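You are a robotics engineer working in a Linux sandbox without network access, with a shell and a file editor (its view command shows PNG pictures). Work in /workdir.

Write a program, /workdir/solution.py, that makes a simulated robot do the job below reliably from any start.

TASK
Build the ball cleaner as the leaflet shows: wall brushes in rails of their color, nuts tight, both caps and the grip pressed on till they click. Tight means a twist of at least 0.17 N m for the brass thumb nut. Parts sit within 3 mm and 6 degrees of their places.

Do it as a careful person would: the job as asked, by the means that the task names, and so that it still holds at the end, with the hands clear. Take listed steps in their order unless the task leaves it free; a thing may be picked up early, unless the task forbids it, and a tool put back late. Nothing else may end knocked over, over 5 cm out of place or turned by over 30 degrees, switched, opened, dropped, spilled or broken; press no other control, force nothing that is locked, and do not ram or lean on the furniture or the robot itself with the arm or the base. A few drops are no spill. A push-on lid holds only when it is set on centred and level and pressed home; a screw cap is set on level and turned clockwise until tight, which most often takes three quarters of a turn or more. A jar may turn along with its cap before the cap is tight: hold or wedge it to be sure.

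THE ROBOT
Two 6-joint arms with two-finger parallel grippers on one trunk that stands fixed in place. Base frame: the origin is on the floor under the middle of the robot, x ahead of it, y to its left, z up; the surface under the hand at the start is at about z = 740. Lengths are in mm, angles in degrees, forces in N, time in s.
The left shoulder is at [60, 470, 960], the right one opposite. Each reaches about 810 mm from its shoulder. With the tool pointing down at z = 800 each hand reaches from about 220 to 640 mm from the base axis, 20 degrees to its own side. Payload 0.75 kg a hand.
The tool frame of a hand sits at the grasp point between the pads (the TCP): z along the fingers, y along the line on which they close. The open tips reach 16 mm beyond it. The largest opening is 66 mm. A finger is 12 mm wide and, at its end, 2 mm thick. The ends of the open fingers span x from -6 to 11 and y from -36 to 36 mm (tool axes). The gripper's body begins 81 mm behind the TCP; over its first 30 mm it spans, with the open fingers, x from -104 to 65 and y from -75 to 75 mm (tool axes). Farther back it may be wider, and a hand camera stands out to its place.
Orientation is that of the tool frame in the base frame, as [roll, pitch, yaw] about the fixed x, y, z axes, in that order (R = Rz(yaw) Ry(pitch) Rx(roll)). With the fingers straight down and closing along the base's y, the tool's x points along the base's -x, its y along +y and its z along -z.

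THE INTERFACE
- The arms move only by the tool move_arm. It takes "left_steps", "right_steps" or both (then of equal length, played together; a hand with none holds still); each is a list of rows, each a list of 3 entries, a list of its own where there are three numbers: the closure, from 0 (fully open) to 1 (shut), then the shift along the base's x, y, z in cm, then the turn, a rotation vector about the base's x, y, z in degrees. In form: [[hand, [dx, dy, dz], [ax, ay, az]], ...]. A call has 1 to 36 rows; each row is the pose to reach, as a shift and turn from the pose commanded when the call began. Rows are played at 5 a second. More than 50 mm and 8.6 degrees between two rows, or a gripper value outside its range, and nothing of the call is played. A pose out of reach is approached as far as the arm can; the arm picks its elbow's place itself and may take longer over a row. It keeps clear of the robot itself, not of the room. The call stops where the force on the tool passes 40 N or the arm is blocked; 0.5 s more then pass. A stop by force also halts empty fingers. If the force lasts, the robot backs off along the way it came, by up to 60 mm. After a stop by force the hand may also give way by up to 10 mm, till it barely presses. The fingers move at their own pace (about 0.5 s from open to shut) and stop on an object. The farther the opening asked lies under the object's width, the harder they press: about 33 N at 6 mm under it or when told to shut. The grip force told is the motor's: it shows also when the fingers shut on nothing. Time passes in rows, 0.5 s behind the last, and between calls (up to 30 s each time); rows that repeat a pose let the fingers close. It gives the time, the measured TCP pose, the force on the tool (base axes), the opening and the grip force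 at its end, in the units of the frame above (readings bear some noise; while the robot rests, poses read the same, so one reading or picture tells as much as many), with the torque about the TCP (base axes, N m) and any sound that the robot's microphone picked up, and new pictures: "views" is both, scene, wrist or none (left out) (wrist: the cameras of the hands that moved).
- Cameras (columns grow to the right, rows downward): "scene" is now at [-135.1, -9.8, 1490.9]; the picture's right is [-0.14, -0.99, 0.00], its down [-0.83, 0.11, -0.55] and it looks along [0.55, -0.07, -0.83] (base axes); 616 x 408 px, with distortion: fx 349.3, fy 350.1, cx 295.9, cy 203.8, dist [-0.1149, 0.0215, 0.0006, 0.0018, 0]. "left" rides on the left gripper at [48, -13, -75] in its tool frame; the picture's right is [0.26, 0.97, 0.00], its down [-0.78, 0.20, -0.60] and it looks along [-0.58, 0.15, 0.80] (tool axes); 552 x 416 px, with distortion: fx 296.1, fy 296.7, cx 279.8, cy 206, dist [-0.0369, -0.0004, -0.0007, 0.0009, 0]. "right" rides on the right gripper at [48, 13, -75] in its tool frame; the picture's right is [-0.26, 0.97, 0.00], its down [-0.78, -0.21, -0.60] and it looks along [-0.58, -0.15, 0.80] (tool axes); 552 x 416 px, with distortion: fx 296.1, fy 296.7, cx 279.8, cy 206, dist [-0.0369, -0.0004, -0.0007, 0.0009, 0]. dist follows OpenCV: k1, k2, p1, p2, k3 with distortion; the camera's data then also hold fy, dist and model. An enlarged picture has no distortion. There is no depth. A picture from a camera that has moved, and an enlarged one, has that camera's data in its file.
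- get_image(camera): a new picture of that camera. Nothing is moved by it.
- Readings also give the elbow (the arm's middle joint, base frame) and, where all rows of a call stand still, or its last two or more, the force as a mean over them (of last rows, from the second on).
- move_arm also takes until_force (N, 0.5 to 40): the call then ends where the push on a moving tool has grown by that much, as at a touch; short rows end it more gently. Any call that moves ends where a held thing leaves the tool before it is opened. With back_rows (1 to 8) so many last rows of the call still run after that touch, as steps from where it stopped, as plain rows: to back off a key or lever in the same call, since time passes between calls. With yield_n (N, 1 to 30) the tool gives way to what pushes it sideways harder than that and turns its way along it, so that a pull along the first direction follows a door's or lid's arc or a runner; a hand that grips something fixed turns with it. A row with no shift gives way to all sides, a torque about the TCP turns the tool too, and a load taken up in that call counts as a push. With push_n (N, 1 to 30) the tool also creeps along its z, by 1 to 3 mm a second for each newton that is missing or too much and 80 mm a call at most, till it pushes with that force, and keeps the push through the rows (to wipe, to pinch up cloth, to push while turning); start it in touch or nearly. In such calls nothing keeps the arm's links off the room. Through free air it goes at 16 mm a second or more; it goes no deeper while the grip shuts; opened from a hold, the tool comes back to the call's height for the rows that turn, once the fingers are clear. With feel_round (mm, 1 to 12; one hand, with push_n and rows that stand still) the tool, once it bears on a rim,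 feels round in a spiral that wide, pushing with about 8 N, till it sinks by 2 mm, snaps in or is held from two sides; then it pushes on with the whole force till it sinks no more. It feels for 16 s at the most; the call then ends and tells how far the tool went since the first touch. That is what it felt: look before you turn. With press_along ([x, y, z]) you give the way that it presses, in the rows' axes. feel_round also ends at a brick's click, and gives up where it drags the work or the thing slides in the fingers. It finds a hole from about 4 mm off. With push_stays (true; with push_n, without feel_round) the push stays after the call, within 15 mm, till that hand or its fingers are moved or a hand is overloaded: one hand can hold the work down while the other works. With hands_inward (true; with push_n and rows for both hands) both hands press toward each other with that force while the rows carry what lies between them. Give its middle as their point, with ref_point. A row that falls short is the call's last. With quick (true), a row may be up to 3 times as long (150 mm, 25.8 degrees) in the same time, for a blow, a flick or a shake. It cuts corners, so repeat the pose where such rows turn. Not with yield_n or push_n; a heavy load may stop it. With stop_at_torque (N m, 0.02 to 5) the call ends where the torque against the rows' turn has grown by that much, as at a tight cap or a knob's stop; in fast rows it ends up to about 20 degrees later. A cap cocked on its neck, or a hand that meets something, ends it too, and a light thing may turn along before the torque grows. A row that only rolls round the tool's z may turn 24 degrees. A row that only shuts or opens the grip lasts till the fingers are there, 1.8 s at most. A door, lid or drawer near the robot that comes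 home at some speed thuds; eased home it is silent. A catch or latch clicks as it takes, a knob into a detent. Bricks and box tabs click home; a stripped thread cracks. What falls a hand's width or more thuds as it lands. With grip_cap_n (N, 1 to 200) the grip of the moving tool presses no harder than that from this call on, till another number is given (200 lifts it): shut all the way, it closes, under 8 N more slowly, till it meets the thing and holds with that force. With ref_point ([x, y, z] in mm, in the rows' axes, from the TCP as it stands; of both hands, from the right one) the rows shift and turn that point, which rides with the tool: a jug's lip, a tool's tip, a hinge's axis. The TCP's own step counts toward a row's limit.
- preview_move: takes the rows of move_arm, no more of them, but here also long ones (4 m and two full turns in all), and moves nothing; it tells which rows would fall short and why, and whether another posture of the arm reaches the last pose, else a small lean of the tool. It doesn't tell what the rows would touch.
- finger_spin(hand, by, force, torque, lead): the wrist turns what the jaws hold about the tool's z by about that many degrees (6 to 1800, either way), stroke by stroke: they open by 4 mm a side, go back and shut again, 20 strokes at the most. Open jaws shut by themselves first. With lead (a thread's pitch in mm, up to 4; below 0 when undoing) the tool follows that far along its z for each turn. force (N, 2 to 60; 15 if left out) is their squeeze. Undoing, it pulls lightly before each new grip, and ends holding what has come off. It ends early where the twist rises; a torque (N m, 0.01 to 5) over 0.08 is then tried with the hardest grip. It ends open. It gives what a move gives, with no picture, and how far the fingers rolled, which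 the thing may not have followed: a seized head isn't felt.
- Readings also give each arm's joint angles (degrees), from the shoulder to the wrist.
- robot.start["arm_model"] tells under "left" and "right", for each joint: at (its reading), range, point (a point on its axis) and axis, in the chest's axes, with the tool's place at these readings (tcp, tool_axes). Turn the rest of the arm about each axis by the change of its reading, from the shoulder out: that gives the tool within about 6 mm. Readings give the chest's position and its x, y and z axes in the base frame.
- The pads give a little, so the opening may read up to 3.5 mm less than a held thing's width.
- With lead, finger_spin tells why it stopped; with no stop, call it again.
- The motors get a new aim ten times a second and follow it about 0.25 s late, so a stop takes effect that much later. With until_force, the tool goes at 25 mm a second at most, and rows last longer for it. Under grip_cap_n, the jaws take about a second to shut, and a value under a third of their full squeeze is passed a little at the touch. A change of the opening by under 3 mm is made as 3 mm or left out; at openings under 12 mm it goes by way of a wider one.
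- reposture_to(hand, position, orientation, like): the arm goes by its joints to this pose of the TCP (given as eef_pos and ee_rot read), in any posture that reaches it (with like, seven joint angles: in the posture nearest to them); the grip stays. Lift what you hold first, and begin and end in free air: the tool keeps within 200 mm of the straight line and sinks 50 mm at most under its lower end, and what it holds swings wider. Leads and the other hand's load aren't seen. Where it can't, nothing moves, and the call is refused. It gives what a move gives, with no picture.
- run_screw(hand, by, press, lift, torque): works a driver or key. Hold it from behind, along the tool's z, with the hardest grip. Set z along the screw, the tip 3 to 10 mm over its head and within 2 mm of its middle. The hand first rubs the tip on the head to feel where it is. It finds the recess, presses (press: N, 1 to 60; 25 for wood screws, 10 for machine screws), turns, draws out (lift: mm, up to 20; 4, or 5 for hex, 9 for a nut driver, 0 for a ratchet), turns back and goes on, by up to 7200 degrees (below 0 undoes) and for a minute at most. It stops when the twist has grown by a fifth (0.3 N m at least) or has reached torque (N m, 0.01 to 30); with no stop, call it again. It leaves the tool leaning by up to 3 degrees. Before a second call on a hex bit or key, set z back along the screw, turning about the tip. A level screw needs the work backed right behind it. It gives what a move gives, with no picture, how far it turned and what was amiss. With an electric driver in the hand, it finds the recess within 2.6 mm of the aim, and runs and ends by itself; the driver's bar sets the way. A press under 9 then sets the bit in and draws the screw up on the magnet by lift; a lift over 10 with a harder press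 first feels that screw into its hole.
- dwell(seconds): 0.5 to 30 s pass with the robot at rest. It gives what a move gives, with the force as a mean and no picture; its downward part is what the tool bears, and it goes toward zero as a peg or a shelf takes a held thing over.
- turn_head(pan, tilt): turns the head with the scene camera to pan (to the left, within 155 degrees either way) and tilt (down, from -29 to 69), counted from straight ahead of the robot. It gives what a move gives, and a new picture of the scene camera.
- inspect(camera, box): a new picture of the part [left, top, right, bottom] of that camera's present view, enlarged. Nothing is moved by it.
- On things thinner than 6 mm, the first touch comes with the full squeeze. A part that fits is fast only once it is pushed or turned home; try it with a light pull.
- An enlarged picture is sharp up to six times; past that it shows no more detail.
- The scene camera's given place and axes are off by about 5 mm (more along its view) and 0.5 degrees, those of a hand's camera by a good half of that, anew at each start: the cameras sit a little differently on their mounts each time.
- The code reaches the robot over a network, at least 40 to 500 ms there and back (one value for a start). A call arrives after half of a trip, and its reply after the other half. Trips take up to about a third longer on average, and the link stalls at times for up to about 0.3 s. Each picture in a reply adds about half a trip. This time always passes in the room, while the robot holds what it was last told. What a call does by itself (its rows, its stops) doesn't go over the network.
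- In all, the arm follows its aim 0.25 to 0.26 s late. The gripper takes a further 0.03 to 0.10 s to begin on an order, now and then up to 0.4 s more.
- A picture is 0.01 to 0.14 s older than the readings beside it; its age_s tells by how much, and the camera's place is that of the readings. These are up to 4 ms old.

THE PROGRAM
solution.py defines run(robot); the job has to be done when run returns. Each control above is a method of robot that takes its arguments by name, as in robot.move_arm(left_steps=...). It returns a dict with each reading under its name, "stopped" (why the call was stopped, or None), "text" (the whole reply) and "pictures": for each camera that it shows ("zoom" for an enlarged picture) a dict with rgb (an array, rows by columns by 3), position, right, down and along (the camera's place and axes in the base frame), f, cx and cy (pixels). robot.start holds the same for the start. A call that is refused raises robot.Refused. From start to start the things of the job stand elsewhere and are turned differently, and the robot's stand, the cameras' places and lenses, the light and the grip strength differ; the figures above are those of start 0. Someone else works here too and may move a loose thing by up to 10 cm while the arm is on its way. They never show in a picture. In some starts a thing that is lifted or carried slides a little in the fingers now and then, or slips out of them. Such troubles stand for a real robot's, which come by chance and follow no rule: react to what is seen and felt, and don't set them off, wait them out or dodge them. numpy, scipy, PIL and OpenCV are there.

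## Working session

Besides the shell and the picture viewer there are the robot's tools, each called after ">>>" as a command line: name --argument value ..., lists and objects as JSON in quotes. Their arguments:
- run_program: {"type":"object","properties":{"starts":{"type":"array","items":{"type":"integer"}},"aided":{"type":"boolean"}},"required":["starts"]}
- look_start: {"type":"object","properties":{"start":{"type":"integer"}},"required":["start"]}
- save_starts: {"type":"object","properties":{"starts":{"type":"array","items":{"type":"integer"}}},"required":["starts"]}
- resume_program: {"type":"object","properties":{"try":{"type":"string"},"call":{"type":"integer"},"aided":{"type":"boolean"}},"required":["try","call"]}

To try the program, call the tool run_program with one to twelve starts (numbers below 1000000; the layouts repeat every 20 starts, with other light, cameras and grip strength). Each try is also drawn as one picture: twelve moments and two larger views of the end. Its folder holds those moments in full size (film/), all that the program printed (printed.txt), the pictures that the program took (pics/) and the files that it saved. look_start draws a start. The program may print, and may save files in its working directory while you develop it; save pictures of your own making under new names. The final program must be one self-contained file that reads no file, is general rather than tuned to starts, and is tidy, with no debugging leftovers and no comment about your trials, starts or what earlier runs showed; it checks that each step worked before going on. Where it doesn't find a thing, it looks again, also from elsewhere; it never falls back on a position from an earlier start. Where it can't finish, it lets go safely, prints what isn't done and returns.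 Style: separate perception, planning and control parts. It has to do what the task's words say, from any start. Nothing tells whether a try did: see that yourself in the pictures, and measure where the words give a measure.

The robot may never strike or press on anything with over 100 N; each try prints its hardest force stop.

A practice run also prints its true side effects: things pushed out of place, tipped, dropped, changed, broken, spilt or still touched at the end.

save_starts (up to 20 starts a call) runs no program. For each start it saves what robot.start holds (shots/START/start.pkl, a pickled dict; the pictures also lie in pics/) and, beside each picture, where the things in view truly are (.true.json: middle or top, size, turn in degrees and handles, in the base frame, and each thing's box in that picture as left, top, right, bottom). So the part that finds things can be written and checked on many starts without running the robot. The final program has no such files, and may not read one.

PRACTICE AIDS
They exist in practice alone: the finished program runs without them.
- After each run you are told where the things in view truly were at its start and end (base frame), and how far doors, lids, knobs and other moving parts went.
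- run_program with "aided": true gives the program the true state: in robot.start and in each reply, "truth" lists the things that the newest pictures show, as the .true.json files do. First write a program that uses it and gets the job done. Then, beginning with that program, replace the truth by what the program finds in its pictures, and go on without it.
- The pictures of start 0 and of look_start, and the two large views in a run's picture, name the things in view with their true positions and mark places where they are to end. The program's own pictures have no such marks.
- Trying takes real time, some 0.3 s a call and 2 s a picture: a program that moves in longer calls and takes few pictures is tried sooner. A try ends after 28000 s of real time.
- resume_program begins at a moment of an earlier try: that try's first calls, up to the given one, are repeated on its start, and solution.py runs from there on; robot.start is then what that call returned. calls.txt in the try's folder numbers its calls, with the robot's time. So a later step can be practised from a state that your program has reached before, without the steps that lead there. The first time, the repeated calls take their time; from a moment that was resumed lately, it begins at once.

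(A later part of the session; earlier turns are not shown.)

```bash
cd /workdir && wc -l src/*.py && cat build.sh && cat src/a_geometry.py src/b_parts.py
```

```text
   310 src/a_geometry.py
   152 src/b_parts.py
   253 src/c_vision.py
   245 src/d_belief.py
   323 src/e_scene.py
   328 src/ea_plan.py
   229 src/f_control.py
   336 src/g_skills.py
   193 src/h_job.py
  2369 total
#!/bin/bash
# build.sh [dev script]: concatenates the sources into solution.py
cd /workdir
if [ -n "$1" ]; then cat src/*.py dev/harness.py dev/common.py "$@" > solution.py; else cat src/*.py > solution.py; fi
python3 -m py_compile solution.py
"""Builds the ball cleaner from its leaflet with two soft arms and three cameras.

Lengths are in mm, angles in degrees, and poses are 4 x 4 matrices in the base frame.
"""
from collections import namedtuple
from functools import cached_property
from itertools import chain, islice

import cv2
import numpy as np
from scipy.linalg import block_diag
from scipy.spatial import ConvexHull
from scipy.spatial.transform import Rotation

# =============================================================================
# Geometry: poses and solid shapes
# =============================================================================


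def turn(vector):
    """Rotation matrix of a rotation vector."""
    return cv2.Rodrigues(np.radians(np.asarray(vector, float)))[0]


def turn_vector(rotation):
    return Rotation.from_matrix(rotation).as_rotvec(degrees=True)


def pose(position=(0, 0, 0), rotation=None):
    matrix = np.eye(4)
    matrix[:3, 3] = position
    if rotation is not None:
        matrix[:3, :3] = rotation
    return matrix


def upright(x=0.0, y=0.0, z=0.0, yaw=0.0):
    return pose((x, y, z), turn((0, 0, yaw)))


def inverse(matrix):
    return pose(-matrix[:3, :3].T @ matrix[:3, 3], matrix[:3, :3].T)


def apply(matrix, points):
    return np.asarray(points, float) @ matrix[:3, :3].T + matrix[:3, 3]


def twist_pose(twist):
    """Pose of six numbers: a shift and a rotation vector."""
    return pose(twist[:3], turn(twist[3:]))


def pose_twist(matrix):
    return np.r_[matrix[:3, 3], turn_vector(matrix[:3, :3])]


def adjoint(matrix):
    """Takes a small twist of the frame `matrix` to the frame that it is given in."""
    rotation = matrix[:3, :3]
    result = np.kron(np.eye(2), rotation)
    result[:3, 3:] = np.radians(np.cross(matrix[:3, 3], rotation.T).T)
    return result


def spread(*sigmas):
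    """Covariance of independent errors."""
    return np.diag(np.square(np.array(sigmas, float)))


def carried(matrix, cov):
    """The covariance of a twist of the frame `matrix`, in the frame that it is given in."""
    return adjoint(matrix) @ cov @ adjoint(matrix).T


def yaw_of(matrix):
    return np.degrees(np.arctan2(matrix[1, 0] - matrix[0, 1], matrix[0, 0] + matrix[1, 1]))


def tilt_of(matrix):
    return np.degrees(np.arccos(np.clip(matrix[2, 2], -1, 1)))


def lifted(matrix, height):
    return pose((0, 0, height)) @ matrix


def wrap(angle, period=360.0):
    return (angle + period / 2) % period - period / 2


def polar(radius, angle):
    return radius * np.cos(np.radians(angle)), radius * np.sin(np.radians(angle))


def along(start, end, step):
    """Evenly spaced points inside a line, with its direction at each."""
    start, end = np.asarray(start, float), np.asarray(end, float)
    length = np.linalg.norm(end - start)
    count = max(1, round(length / step))
    points = start + np.outer((np.arange(count) + 0.5) / count, end - start)
    return points, np.tile((end - start) / length, (count, 1))


UP = np.array([0.0, 0.0, 1.0])
CUBE = np.array([(x, y, z) for x in (-1, 1) for y in (-1, 1) for z in (-1, 1)])


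class Round:
    """An upright cylinder or cone; without a colour it is a hole."""

    def __init__(self, radius, low, high, colour=None, at=(0, 0), top_radius=None, edges=True):
        self.radii = (radius, radius if top_radius is None else top_radius)
        self.low, self.high, self.colour, self.edges = low, high, colour, edges
        self.at = np.array(at, float)
        self.bounds = (np.r_[self.at - max(self.radii), low], np.r_[self.at + max(self.radii), high])

    def radius_at(self, z):
        return np.interp(z, (self.low, self.high), self.radii)

    def holds(self, x, y, z):
        near = np.hypot(x - self.at[0], y - self.at[1]) <= self.radius_at(z)
        return near & (z >= self.low) & (z <= self.high)

    def corners(self, step):
        """Points on its edges, each with the normals of the two faces that meet there."""
        for z, radius in zip((self.low, self.high), self.radii):
            count = max(12, round(2 * np.pi * radius / step))
            out = np.c_[(*polar(1, np.arange(count) * 360 / count), np.zeros(count))]
            yield np.r_[self.at, z] + radius * out, out, np.tile(UP, (count, 1))

    def flanks(self, step):
        """Points on its axis with their radii, from which its outline is found."""
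        points = along((*self.at, self.low), (*self.at, self.high), step)[0]
        return np.c_[points, self.radius_at(points[:, 2])]


class Prism:
    """An upright prism on a convex outline; without a colour it is a hole."""

    def __init__(self, outline, low, high, colour=None, edges=True):
        outline = np.array(outline, float)
        self.outline = outline[ConvexHull(outline).vertices]
        self.low, self.high, self.colour, self.edges = low, high, colour, edges
        sides = np.roll(self.outline, -1, axis=0) - self.outline
        self.normals = np.c_[sides[:, 1], -sides[:, 0], np.zeros(len(sides))]
        self.normals /= np.linalg.norm(self.normals, axis=1, keepdims=True)
        self.bounds = (np.r_[outline.min(0), low], np.r_[outline.max(0), high])

    def holds(self, x, y, z):
        within = True
        for corner, normal in zip(self.outline, self.normals):
            within = within & ((x - corner[0]) * normal[0] + (y - corner[1]) * normal[1] <= 0)
        return within & (z >= self.low) & (z <= self.high)

    def corners(self, step):
        for i, (corner, normal) in enumerate(zip(self.outline, self.normals)):
            following = self.outline[(i + 1) % len(self.outline)]
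            lines = [((*corner, z), (*following, z), UP) for z in (self.low, self.high)]
            if normal @ self.normals[i - 1] < 0.6:
                lines.append(((*corner, self.low), (*corner, self.high), self.normals[i - 1]))
            for start, end, other in lines:
                points = along(start, end, step)[0]
                yield points, np.tile(normal, (len(points), 1)), np.tile(other, (len(points), 1))

    def flanks(self, step):
        return np.zeros((0, 4))


def block(xs, ys, zs, colour=None, yaw=0.0, edges=True):
    outline = np.array([(x, y) for x in xs for y in ys], float) @ turn((0, 0, yaw))[:2, :2].T
    return Prism(outline, *zs, colour, edges)


def rounded(circles, low, high, colour):
    """A prism drawn tight round some circles, each given as (x, y, radius)."""
    angles = np.arange(0, 360, 15)
    outline = np.vstack([np.c_[polar(radius, angles)] + (x, y) for x, y, radius in circles])
    return Prism(outline, low, high, colour)


class Model:
    """A part made of shapes, added or cut away in their order, with points on its edges."""

    def __init__(self, shapes, step=2.5, cell=0.5):
        self.shapes, self.cell = shapes, cell
        solids = [shape for shape in shapes if shape.colour]
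        self.low = np.min([shape.bounds[0] for shape in solids], axis=0)
        self.high = np.max([shape.bounds[1] for shape in solids], axis=0)
        self.size = np.linalg.norm(self.high - self.low)
        self.hull = np.vstack([corner[0] for shape in solids for corner in shape.corners(step)])
        drawn = [shape for shape in shapes if shape.edges]
        found = [corner for shape in drawn for corner in shape.corners(step)]
        points, first, second = (np.vstack(column) for column in zip(*found))
        filled = sum(self.holds(points + 0.2 * (a * first + b * second)).astype(int)
                     for a in (-1, 1) for b in (-1, 1))
        real = filled % 2 == 1
        self.points, self.tangents = points[real], np.cross(first, second)[real]
        self.flanks = np.vstack([np.zeros((0, 4))] + [s.flanks(step) for s in drawn if s.colour])

    def holds(self, points):
        filled = np.zeros(len(points), bool)
        for shape in self.shapes:
            filled[shape.holds(*points.T)] = bool(shape.colour)
        return filled

    @cached_property
    def cells(self):
        """The part as a grid of shape numbers (0 is empty), to trace lines of sight through."""
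        axes = [np.arange(a + self.cell / 2, b, self.cell) for a, b in zip(self.low, self.high)]
        cells = np.zeros([len(axis) for axis in axes], np.uint8)
        for i, shape in enumerate(self.shapes):
            box = tuple(slice(*np.searchsorted(axis, ends)) for axis, ends in zip(axes, zip(*shape.bounds)))
            within = shape.holds(*np.ix_(*(axis[span] for axis, span in zip(axes, box))))
            cells[box][within] = i + 1 if shape.colour else 0
        return cells

    @cached_property
    def relief(self):
        """The height of the part over each cell of its ground plan, with a border of nothing."""
        filled = self.cells > 0
        tops = self.low[2] + self.cell * (filled.shape[2] - filled[..., ::-1].argmax(2))
        return np.pad(np.where(filled.any(2), tops, -np.inf), 1, constant_values=-np.inf)

    def top(self, spots):
        index = np.clip((spots - self.low[:2]) / self.cell + 1, 0, np.array(self.relief.shape) - 1)
        return self.relief[tuple(index.astype(int).T)]

    def edges(self, eye):
        """Edge points with their directions and a spot in the free air beside each.

        They take in the outlines of round sides as seen from `eye`.
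        """
        centres, radii = self.flanks[:, :3], self.flanks[:, 3]
        toward = eye[:2] - centres[:, :2]
        bearing = np.degrees(np.arctan2(toward[:, 1], toward[:, 0]))
        half = np.degrees(np.arccos(np.minimum(radii / np.linalg.norm(toward, axis=1), 1)))
        found = [(self.points, self.tangents, self.points)]
        for side in (-1, 1):
            out = np.c_[(*polar(1, bearing + side * half), np.zeros(len(radii)))]
            rim = centres + out * radii[:, None]
            real = ~self.holds(rim + 0.3 * out) & self.holds(rim - 0.3 * out)
            found.append((rim[real], np.tile(UP, (real.sum(), 1)), (rim + self.cell * out)[real]))
        return [np.vstack(column) for column in zip(*found)]

    def trace(self, starts, ends):
        """Shape numbers met along straight lines, one row for each line."""
        span = ends - starts
        span[np.abs(span) < 1e-9] = 1e-9
        a, b = (self.low - starts) / span, (self.high - starts) / span
        enter = np.maximum(np.minimum(a, b).max(1), 0)
        leave = np.minimum(np.maximum(a, b).min(1), 1)
        crossing = enter < leave
        if not crossing.any():
            return np.zeros((len(starts), 1), np.uint8)
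        first = (starts + enter[:, None] * span - self.low)[crossing] / self.cell
        inside = ((leave - enter)[:, None] * span)[crossing] / self.cell
        count = int(np.linalg.norm(inside, axis=1).max() / 1.5) + 1
        shares = (np.arange(count, dtype=np.float32) + 0.5) / count
        index = tuple(np.clip((first[:, k, None] + inside[:, k, None] * shares).astype(int), 0, size - 1)
                      for k, size in enumerate(self.cells.shape))
        met = np.zeros((len(starts), count), np.uint8)
        met[crossing] = self.cells[index]
        return met

    def surface(self, eye, count):
        """Some points on the faces that are seen from `eye`, with their colours."""
        filled = np.argwhere(self.cells[::2, ::2, ::2])
        inner = self.low + (2 * filled[np.random.default_rng(0).integers(len(filled), size=count)] + 0.5) * self.cell
        toward = (eye - inner) / np.linalg.norm(eye - inner, axis=1, keepdims=True)
        shares = np.arange(0, self.size, 1.0)
        lines = inner[:, None] + toward[:, None] * shares[::-1, None]
        index = ((lines - self.low) / self.cell).astype(int)
        inside = np.all((lines >= self.low) & (index < self.cells.shape), axis=2)
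        met = np.zeros(inside.shape, np.uint8)
        met[inside] = self.cells[tuple(index[inside].T)]
        first = np.arange(count), np.argmax(met > 0, axis=1)
        return lines[first], [self.shapes[number - 1].colour for number in met[first]]

    def hides(self, points, eye):
        toward = eye - points
        starts = points + 3 * self.cell * toward / np.linalg.norm(toward, axis=1, keepdims=True)
        return np.count_nonzero(self.trace(starts, np.tile(eye, (len(points), 1))), axis=1) > 1


class Wedge:
    """A convex lump of the robot: it hides what lies behind it and has a few sharp edges."""

    def __init__(self, vertices, lines=()):
        self.vertices = np.array(vertices, float)
        self.planes = ConvexHull(self.vertices).equations
        sampled = [along(start, end, 1.5) for start, end in lines]
        self.points = np.vstack([np.zeros((0, 3))] + [points for points, _ in sampled])
        self.tangents = np.vstack([np.zeros((0, 3))] + [tangents for _, tangents in sampled])

    def edges(self, eye):
        return self.points, self.tangents, self.points

    def meets(self, points, margin):
        return np.any(np.all(points @ self.planes[:, :3].T + self.planes[:, 3] < margin, axis=1))

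    def hides(self, points, eye):
        height = points @ self.planes[:, :3].T + self.planes[:, 3]
        rate = (eye - points) @ self.planes[:, :3].T
        crossing = -height / np.where(np.abs(rate) < 1e-9, 1e-9, rate)
        enter = np.where(rate < 0, crossing, 0).max(1)
        leave = np.where(rate >= 0, crossing, 1).min(1)
        return np.maximum(enter, 0) < leave


# =============================================================================
# The kit: shapes of the parts, their seats in the leaflet, and the robot's hand
# =============================================================================

EARS = np.array([0, -110, 110])
STUDS = [polar(88, angle) for angle in EARS]
RAILS = {135: "red", -135: "blue", -45: "red", 45: "blue"}
PORT = (-46, 0)
CRANK_PIN, CRANK_TOP = (0, -62.5), 10
FLOOR, RAIL_TOP, RIM, POST_TOP, STUD_TOP = 16, 64, 78, 57, 103


# Each colour beside the table's: its tint, how far that may be off, and its least and most brightness.
Colour = namedtuple("Colour", "tint slack dark bright")
COLOURS = {
    "wood": Colour((1.17, 1.03, 0.81), 0.14, 0.55, 1.04), "cream": Colour((1.05, 1.02, 0.94), 0.09, 1.0, 1.5),
    "black": Colour((1.03, 1.0, 0.97), 0.35, 0.0, 0.4), "grey": Colour((1.05, 1.0, 0.95), 0.18, 0.15, 0.9),
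    "steel": Colour((1.04, 1.0, 0.96), 0.17, 0.45, 0.85), "brass": Colour((1.5, 1.12, 0.37), 0.22, 0.3, 0.8),
    "yellow": Colour((1.43, 1.17, 0.4), 0.3, 0.1, 0.6), "orange": Colour((1.73, 0.92, 0.35), 0.25, 0.25, 0.8),
    "red": Colour((1.9, 0.62, 0.48), 0.33, 0.08, 0.7), "blue": Colour((0.52, 0.88, 1.6), 0.42, 0.08, 0.75),
    "teal": Colour((0.47, 1.28, 1.25), 0.27, 0.2, 0.85), "green": Colour((0.66, 1.45, 0.89), 0.18, 0.3, 0.65),
    "dark green": Colour((0.74, 1.31, 0.95), 0.3, 0.05, 0.5),
}


def studs():
    return [shape for at in STUDS
            for shape in (Round(11, 8, RIM, "dark green", at), Round(3, RIM, STUD_TOP - 1, "steel", at))]


def tub_shapes():
    shapes = [rounded([(x, y, 19.5) for x in (-75.5, 75.5) for y in (-75.5, 75.5)], 0, 8, "dark green"),
              Round(74.5, 8, 72.5, "dark green"), Round(79, 72.5, RIM, "dark green"), Round(70, FLOOR, RIM),
              Round(4, FLOOR, POST_TOP - 4, "steel"), *studs()]
    heights = (FLOOR, RAIL_TOP)
    for angle, colour in RAILS.items():
        shapes += [block((56.5, 69.5), (-24.5, 24.5), heights, colour, angle),
                   block((59.75, 66.25), (-20.25, 20.25), heights, None, angle),
                   block((55, 60), (-16, 16), heights, None, angle)]
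    return shapes


def ears(colour):
    return [shape for at in STUDS for shape in (Round(11, 0, 5, colour, at), Round(3.9, 0, 5, None, at))]


def wall_brush(colour, bristles):
    return [block((-3, 3), (-20, 20), (0, 60), colour),
            block((-13, -3), (-12, 12), (4, 48), bristles, edges=False)]


def rotor_shapes():
    paddles = [block((0, 44), (-1.75, 1.75), (1, 28), "orange", angle) for angle in (60, 180, -60)]
    return paddles + [Round(10.5, 0, 30, "orange"), Round(6, 30, 69, "steel"),
                      block((-4.25, 4.25), (-4.25, 4.25), (69, 79.5), "steel"), Round(3, 79.5, 87.5, "steel")]


# `period` is the turn after which a thing looks the same again: 0 for a round one.
# `share` is the least share of its outline that shows as edges in a picture.
Kind = namedtuple("Kind", "period share model")
KINDS = {
    "board": Kind(180, 0.38, Model([block((-140, 140), (-160, 160), (0, 9), "wood")], 6, 1.5)),
    "tub": Kind(360, 0.42, Model(tub_shapes(), 3, 1)),
    "floor brush": Kind(0, 0.48, Model([Round(47, 0, 2.5, "black"), Round(45, 2.5, 13, "yellow", edges=False),
                                        Round(11.5, 2.5, 24, "black"), Round(4.4, 0, 24)])),
    "red wall brush": Kind(360, 0.48, Model(wall_brush("red", "black"))),
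    "blue wall brush": Kind(360, 0.48, Model(wall_brush("blue", "grey"))),
    "rotor": Kind(360, 0.48, Model(rotor_shapes())),
    "seal ring": Kind(360, 0.48, Model([Round(79.5, 0, 5, "black"), Round(70.3, 0, 5)] + ears("black"), 3)),
    "lid": Kind(360, 0.4, Model([Round(79, 0, 5, "cream"), Round(10.2, 0, 5), Round(25, 5, 17, "cream", PORT),
                                 Round(22, 0, 17, None, PORT)] + ears("cream"), 3)),
    "nut": Kind(0, 0.56, Model([Round(6.75, 0, 7, "brass"), Round(12.4, 7, 17, "brass"), Round(3.7, 0, 14)], 2)),
    "port cap": Kind(0, 0.58, Model([Round(29, 0, 11.5, "green"), Round(27, 11.5, 13, "green", edges=False),
                                     Round(25.5, 0, 9)])),
    "bushing": Kind(0, 0.6, Model([Round(9.5, 0, 6.5, "teal"), Round(14.9, 6.5, 19, "teal"), Round(6.4, 0, 19)], 2)),
    "crank": Kind(360, 0.47, Model([rounded([(0, 0, 12), (*CRANK_PIN, 9)], 0, 10, "steel"),
                                    block((-4.6, 4.6), (-4.6, 4.6), (0, 10)), Round(4, 10, 34, "steel", CRANK_PIN)], 2)),
    "shaft cap": Kind(0, 0.6, Model([Round(10.3, 0, 12.5, "black"), Round(5, 12.5, 15.5, "black", edges=False)], 2)),
    "grip": Kind(0, 0.56, Model([Round(10.8, 0, 31, "red"), Round(12.4, 31, 37, "red"),
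                                 Round(6, 37, 40, "red", edges=False), Round(4.5, 0, 26)], 2)),
}
KIT = ["board", "board", "tub", "lid", "seal ring", "floor brush", "rotor", *["red wall brush", "blue wall brush"] * 2,
       "port cap", "crank", "grip", "bushing", "nut", "nut", "nut", "shaft cap"]
# After some turns these things look the same but for a detail.
LOOKALIKES = {
    "tub": (range(0, 360, 90), Model(studs())),
    "rotor": (range(0, 360, 120), Model([block((-4.25, 4.25), (-4.25, 4.25), (69, 79.5), "steel")], 1)),
    "seal ring": (range(0, 360, 5), Model(ears("black"))),
    "lid": (range(0, 360, 5), Model([Round(25, 5, 17, "cream", PORT), Round(22, 0, 17, None, PORT), *ears("cream")])),
}
# Bare steel mirrors what lies round it, so only some of it shows its own colour.
MIRRORING = ("crank",)
ON_PEGS = {"seal ring": 12, "lid": 12}
# The ways in which a fallen part comes to rest: toward which side it tips, and how far.
TIPS = {
    "red wall brush": [(0, 90), (180, 90)], "blue wall brush": [(0, 90), (180, 90)],
    "rotor": [(0, 108), (120, 108), (-120, 108)], "crank": [(0, 90), (180, 90)], "grip": [(0, 87)],
    "nut": [(0, 51), (0, 90), (0, 180)], "bushing": [(0, 50), (0, 90), (0, 180)],
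    "port cap": [(0, 90), (0, 180)], "shaft cap": [(0, 90), (0, 180)],
}


def rests(name):
    """The poses in which a part can lie, each over the middle of its patch of ground."""
    poses = []
    for side, angle in [(0, 0)] * ("wall brush" not in name) + TIPS.get(name, []):
        rotation = turn((*polar(angle, side + 90), 0))
        points = KINDS[name].model.hull @ rotation.T
        poses.append(pose(-np.r_[(points.min(0) + points.max(0))[:2] / 2, points[:, 2].min()], rotation))
    return poses


def finger(side):
    """The blade and the root of one finger, from the middle of its pad."""
    def mirrored(points):
        return [(x, side * y, z) for x, y, z in points]

    blade = [(x, y, 17.7) for x in (-2.2, 8.8) for y in (0, 3)]
    blade += [(x, y, -41.3) for x, y in ((21.3, 0), (-21.7, 3), (21.3, 26), (-21.7, 26))]
    lines = (((7.9, 0.3, 16.7), (-1.5, 0.3, 16.7)), ((7.9, 1.5, 16.7), (16.9, 16.9, -24.3)),
             ((-1.5, 0, 16.7), (-15.6, 3.8, -24.3)))
    root = [(x, y, z) for y in (3, 36)
            for x, z in ((19, -35), (27, -41), (32, -54), (32, -79), (-28, -79), (-20, -39))]
    return Wedge(mirrored(blade), [mirrored(line) for line in lines]), Wedge(mirrored(root))


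FINGERS = {side: finger(side) for side in (-1, 1)}


def fingers(width):
    return [(lump, pose((0, side * width / 2, 0))) for side in (-1, 1) for lump in FINGERS[side]]


def box(xs, ys, zs):
    return Wedge([(x, y, z) for x in xs for y in ys for z in zs])


PALM = [box((-104, 65), (-40, 40), (-81, -150)), box((-35, 35), (-75, 75), (-75, -125)),
        box((-40, 40), (-40, 40), (-125, -235)), box((35, 70), (-35, 35), (-62, -90))]
PALM_CORNERS = np.vstack([lump.vertices for lump in PALM])
TRUNK = box((-300, 142), (-650, 650), (870, 902))
DOWN = pose(rotation=np.diag([-1.0, 1.0, -1.0]))
PINCH = np.array([3.0, 0.0, 11.0])
TIP = 6.7
OPEN = 66.0


def hand_pose(spot, yaw=0.0, lean=0.0):
    """The tool's pose with the fingers' pinch at a spot; it leans toward its camera."""
    return upright(*spot, yaw) @ pose(rotation=turn((0, -lean, 0))) @ DOWN @ pose(-PINCH)
```

```bash
cd /workdir && cat src/c_vision.py
```

```text
# =============================================================================
# Perception: fitting the models to pictures
# =============================================================================

Fit = namedtuple("Fit", "pose cov share count")
OVEREXPOSED = 246


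class Picture:
    """One picture with its lens, the camera's pose as read, and its edges."""

    def __init__(self, data):
        self.rgb = np.asarray(data["rgb"])
        self.focal = np.array([data["f"], data.get("fy") or data["f"]])
        self.centre = np.array([data["cx"], data["cy"]])
        self.dist = np.zeros(5) if data.get("dist") is None else np.asarray(data["dist"], float)
        axes = np.column_stack([data["right"], data["down"], data["along"]])
        self.read = pose(data["position"], Rotation.from_matrix(axes).as_matrix())
        self.size = np.array(self.rgb.shape[1::-1])
        self.smooth = cv2.GaussianBlur(self.rgb.astype(np.float32), (0, 0), 0.7)
        tones = 40 * np.log(self.smooth + 40)
        slopes = [cv2.Sobel(tones, cv2.CV_32F, *axis, scale=0.125) for axis in ((1, 0), (0, 1))]
        self.tensor = [(slopes[a] * slopes[b]).sum(2) for a, b in ((0, 0), (0, 1), (1, 1))]
        self.grain = max(0.25, float(np.sqrt(np.percentile((self.tensor[0] + self.tensor[2])[::3, ::3], 50))))
        self._likeness = {}

    def project(self, points):
        x, y = (points[:, :2] / np.maximum(points[:, 2:], 1)).T
        k1, k2, p1, p2, _ = self.dist
        r2 = np.minimum(x * x + y * y, 3.0)
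        gain = 1 + r2 * (k1 + r2 * k2)
        bent = np.c_[x * gain + 2 * p1 * x * y + p2 * (r2 + 2 * x * x),
                     y * gain + 2 * p2 * x * y + p1 * (r2 + 2 * y * y)]
        return bent * self.focal + self.centre

    def shows(self, points, margin=3):
        pixels = self.project(points)
        return (points[:, 2] > 20) & np.all((pixels > margin) & (pixels < self.size - 1 - margin), axis=1)

    @cached_property
    def gaps(self):
        """For eight edge directions, each pixel's distance from the nearest such edge."""
        xx, xy, yy = (cv2.GaussianBlur(part, (0, 0), 0.8) for part in self.tensor)
        strength = np.sqrt(np.hypot(xx - yy, 2 * xy))
        angle = 0.5 * np.arctan2(2 * xy, xx - yy)
        slopes = [(100 * strength * f(angle)).astype(np.int16) for f in (np.cos, np.sin)]
        limit = 100 * (0.5 + 1.5 * self.grain)
        edges = cv2.Canny(*slopes, 0.7 * limit, limit, L2gradient=True) > 0
        marks = [edges & (np.abs(wrap(np.degrees(angle) - 22.5 * k, 180)) < 20) for k in range(8)]
        return np.stack([cv2.distanceTransform((~mark).astype(np.uint8), cv2.DIST_L2, 3) for mark in marks])

    def indices(self, points):
        """Rows and columns of the pixels in which points of any array shape lie."""
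        pixels = np.clip(self.project(points.reshape(-1, 3)) + 0.5, 0, self.size - 1).astype(int)
        return pixels[:, 1].reshape(points.shape[:-1]), pixels[:, 0].reshape(points.shape[:-1])

    def likeness(self, name, white):
        """How much each pixel looks like a colour, from 0 to 1; an overexposed channel may stand for a brighter one."""
        if name not in self._likeness:
            colour, balanced = COLOURS[name], (self.smooth + 1) / white.astype(np.float32)
            tint, clipped = np.float32(colour.tint), self.smooth > OVEREXPOSED
            level = np.where(clipped, np.float32(1.4), balanced / tint).min(2, keepdims=True)
            balanced = np.maximum(balanced, level * tint)
            brightness = balanced.mean(2)
            off = np.square(balanced / brightness[..., None] - tint).sum(2) / colour.slack ** 2
            beyond = (brightness - np.clip(brightness, colour.dark, colour.bright)) / 0.07
            self._likeness[name] = np.exp(-off ** 2 - beyond ** 2)
        return self._likeness[name]

    def colour_share(self, points, colours, white):
        """How well points, along the last axis of an array, show their colours."""
        rows, columns = self.indices(points)
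        return np.mean([self.likeness(name, white)[rows[..., i], columns[..., i]]
                        for i, name in enumerate(colours)], axis=0)

    def edges_across(self, pixels, normals, reach):
        """Offsets and weights of the five strongest edges on a line across each pixel."""
        steps = np.arange(-reach - 2, reach + 3, dtype=np.float32)
        tones = 0
        for side in (-1.5, 0, 1.5):
            origins = pixels + side * normals[:, ::-1] * (1, -1)
            xs, ys = ((origins[:, k, None] + normals[:, k, None] * steps).astype(np.float32) for k in (0, 1))
            tones = tones + cv2.remap(self.smooth, xs, ys, cv2.INTER_LINEAR, borderMode=cv2.BORDER_REPLICATE)
        tones = tones * 40 / (tones.mean(1, keepdims=True) + 120)
        slope = np.linalg.norm(tones[:, 2:] - tones[:, :-2], axis=2) / 2
        before, here, after = slope[:, :-2], slope[:, 1:-1], slope[:, 2:]
        peaks = np.where((here > before) & (here >= after), here, 0)
        offsets = steps[2:-2] + 0.5 * (before - after) / np.minimum(before - 2 * here + after, -1e-6)
        best = np.argsort(-peaks, axis=1)[:, :5]
        peaks = np.maximum(np.take_along_axis(peaks, best, 1) - self.grain, 0) ** 2
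        weights = peaks / (peaks + (0.4 + self.grain) ** 2) * (peaks / (peaks[:, :1] + 1e-9)) ** 0.15
        return np.where(peaks > 0, np.take_along_axis(offsets, best, 1), 99), weights


class Outline:
    """The edge points of a rigid group of models that a camera sees.

    `members` are (model, pose in the group) and `blockers` are (model, pose in the camera's frame).
    """

    def __init__(self, picture, members, placed, blockers=(), limit=700):
        self.picture = picture
        eye = inverse(placed)[:3, 3]
        found = []
        for model, where in members:
            points, tangents, beside = model.edges(apply(inverse(where), eye))
            found.append((apply(where, points), tangents @ where[:3, :3].T, apply(where, beside)))
        points, tangents, beside = (np.vstack(column) for column in zip(*found))
        seen = np.flatnonzero(picture.shows(apply(placed, points)))
        seen = seen[thinned(len(seen), 2 * limit)]
        hiding = [member for member in members if isinstance(member[0], Model)]
        for model, where in hiding + [(model, inverse(placed) @ at) for model, at in blockers]:
            if len(seen):
                local = inverse(where)
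                seen = seen[~model.hides(apply(local, beside[seen]), apply(local, eye))]
        seen = seen[thinned(len(seen), limit)]
        self.points, self.tangents = points[seen], tangents[seen]

    def __len__(self):
        return len(self.points)

    def view(self, placed):
        """Pixels, edge normals, and the pixels' motion for each unit of twist."""
        spots = apply(placed, self.points)
        pixels = self.picture.project(spots)
        by_shift = np.stack([self.picture.project(spots + 0.01 * axis) - pixels
                             for axis in placed[:3, :3].T], axis=2) / 0.01
        by_turn = np.radians(np.cross(self.points[:, None], by_shift))
        runs = np.einsum("nij,nj->ni", by_shift, self.tangents)
        normals = runs[:, ::-1] * (1, -1) / (np.linalg.norm(runs, axis=1, keepdims=True) + 1e-9)
        return pixels, normals, np.concatenate([by_shift, by_turn], axis=2)


def thinned(count, limit):
    """Indices of at most `limit` of `count` things, spread over all of them."""
    return np.sort(np.random.default_rng(0).permutation(count)[:limit])


def sector(normals):
    return np.round(np.degrees(np.arctan2(normals[:, 1], normals[:, 0])) / 22.5).astype(int) % 8


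def sweep(picture, white, model, rest, turns, spots, step):
    """Tries a resting model at many spots and turns of its ground, all in the camera's frame.

    Returns the likely poses of the ground, the best first.
    """
    middle, tried = spots.mean(0), []
    slack = 1.5 + step * picture.focal[0] / middle[2]
    for rotation in turns:
        ground = pose(middle, rotation)
        points, colours = model.surface(inverse(ground @ rest)[:3, 3], 40)
        points = apply(rest, points) @ rotation.T
        rough = picture.colour_share(spots[:, None] + points[:8], colours[:8], white)
        likely = spots[np.argsort(-rough)[:max(60, len(spots) // 12)]]
        outline = Outline(picture, [(model, rest)], ground, limit=90)
        if len(outline):
            pixels = picture.indices(likely[:, None] + outline.points @ rotation.T)
            gaps = picture.gaps[(sector(outline.view(ground)[1]), *pixels)]
            scores = picture.colour_share(likely[:, None] + points, colours, white) \
                + np.maximum(1 - gaps / slack, 0).mean(1)
            tried += [(scores[i], pose(likely[i], rotation)) for i in np.argsort(-scores)[:30]]
    return [ground for score, ground in sorted(tried, key=lambda entry: -entry[0]) if score > 0.6]


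def colour_fit(picture, white, model, placed):
    """How well a model's colours show on it, and how well just beside it, where they should not."""
    eye = inverse(placed)[:3, 3]
    points, colours = model.surface(eye, 240)
    steps = np.cross(points - eye, np.random.default_rng(0).standard_normal(points.shape))
    beside = points + max(6, model.size / 25) * steps / np.linalg.norm(steps, axis=1, keepdims=True)
    free = np.flatnonzero(~model.trace(np.tile(eye, (len(points), 1)), 2 * beside - eye).any(1))
    return (picture.colour_share(apply(placed, points), colours, white),
            picture.colour_share(apply(placed, beside[free]), [colours[i] for i in free], white) if len(free) else 0)


def search(outline, placed, cov, keep=4):
    """Draws poses from the prior and returns the few whose edges lie nearest to the picture's."""
    picture, random = outline.picture, np.random.default_rng(0)
    pixels, normals, motion = (part[thinned(len(outline), 200)] for part in outline.view(placed))
    root = np.linalg.cholesky(cov)
    motion = (motion @ root).astype(np.float32)
    scatter = np.sqrt(np.square(motion).sum((1, 2)).mean())
    direction = sector(normals)

    def cost(draws, slack):
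        spots = pixels[:, :, None] + motion @ draws.T.astype(np.float32) + 0.5
        xs, ys = (np.clip(spots[:, k].astype(int), 0, picture.size[k] - 1) for k in (0, 1))
        gaps = np.minimum(picture.gaps[direction[:, None], ys, xs] / slack, 1)
        return gaps.mean(0) + 0.004 * np.square(draws).sum(1)

    def distinct(draws, costs, count, apart):
        order = np.argsort(costs)[:400]
        draws, shifts = draws[order], motion[::10] @ draws[order].T
        free, chosen = np.ones(len(draws), bool), []
        while free.any() and len(chosen) < count:
            chosen.append(np.argmax(free))
            free &= np.sqrt(np.square(shifts - shifts[..., chosen[-1], None]).sum(1).mean(0)) > apart
        return draws[chosen]

    draws = 1.3 * random.standard_normal((2500, 6))
    draws[0] = 0
    slack = max(3.0, 0.35 * scatter)
    seeds = distinct(draws, cost(draws, slack), 10, 0.7 * slack)
    stiffness = np.einsum("nij,nik->jk", motion, motion) / len(motion)
    while True:
        step = np.linalg.cholesky(np.linalg.inv(stiffness / (0.3 * slack) ** 2 + 4 * np.eye(6)))
        slack = max(2.5, 0.75 * slack)
        draws = seeds[:, None] + random.standard_normal((len(seeds), 80, 6)) @ step.T
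        draws[:, 0] = seeds
        costs = cost(draws.reshape(-1, 6), slack).reshape(len(seeds), -1)
        seeds = draws[np.arange(len(seeds)), costs.argmin(1)]
        if slack == 2.5:
            return [root @ seed for seed in distinct(seeds, costs.min(1), keep, 2.0)]


def refine(outline, prior, cov, twist, windows=(2.5, 1.8, 1.2, 0.9)):
    """Pulls the outline onto the nearest edges; returns the twist, its information and the support."""
    stiffness = np.linalg.inv(cov)
    for window in windows:
        pixels, normals, motion = outline.view(prior @ twist_pose(twist))
        offsets, strengths = outline.picture.edges_across(pixels, normals, int(3 * window) + 1)
        rows = np.einsum("ni,nij->nj", normals, motion)
        worth = min(1.0, 60 / len(outline)) / 0.6 ** 2
        change = np.zeros(6)
        for _ in range(4):
            nearness = strengths * np.exp(-0.5 * np.square((offsets - (rows @ change)[:, None]) / window))
            weights = worth * nearness / (nearness.sum(1, keepdims=True) + 0.15)
            information = rows.T @ (rows * weights.sum(1, keepdims=True))
            pull = rows.T @ (weights * offsets).sum(1)
            change = np.linalg.solve(information + stiffness, pull - stiffness @ twist)
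        twist = twist + change
    return twist, information, float(nearness.max(1).mean())


def fit(picture, members, prior, cov, blockers=()):
    """The pose of a group of models in the camera's frame, from a prior with its covariance.

    The result's share tells how much of the outline lies on edges of the picture.
    """
    outline = Outline(picture, members, prior, blockers)
    if len(outline) < 12:
        return Fit(prior, cov, 0.0, len(outline))
    stiffness = np.linalg.inv(cov)
    tries = [refine(outline, prior, cov, seed) for seed in [np.zeros(6)] + search(outline, prior, cov)]
    twist = max(tries, key=lambda found: found[2] - 0.004 * found[0] @ stiffness @ found[0])[0]
    outline = Outline(picture, members, prior @ twist_pose(twist), blockers)
    if len(outline) < 12:
        return Fit(prior, cov, 0.0, len(outline))
    twist, information, share = refine(outline, prior, cov, twist, (1.8, 1.2, 0.9, 0.9))
    return Fit(prior @ twist_pose(twist), np.linalg.inv(information + stiffness), share, len(outline))
```

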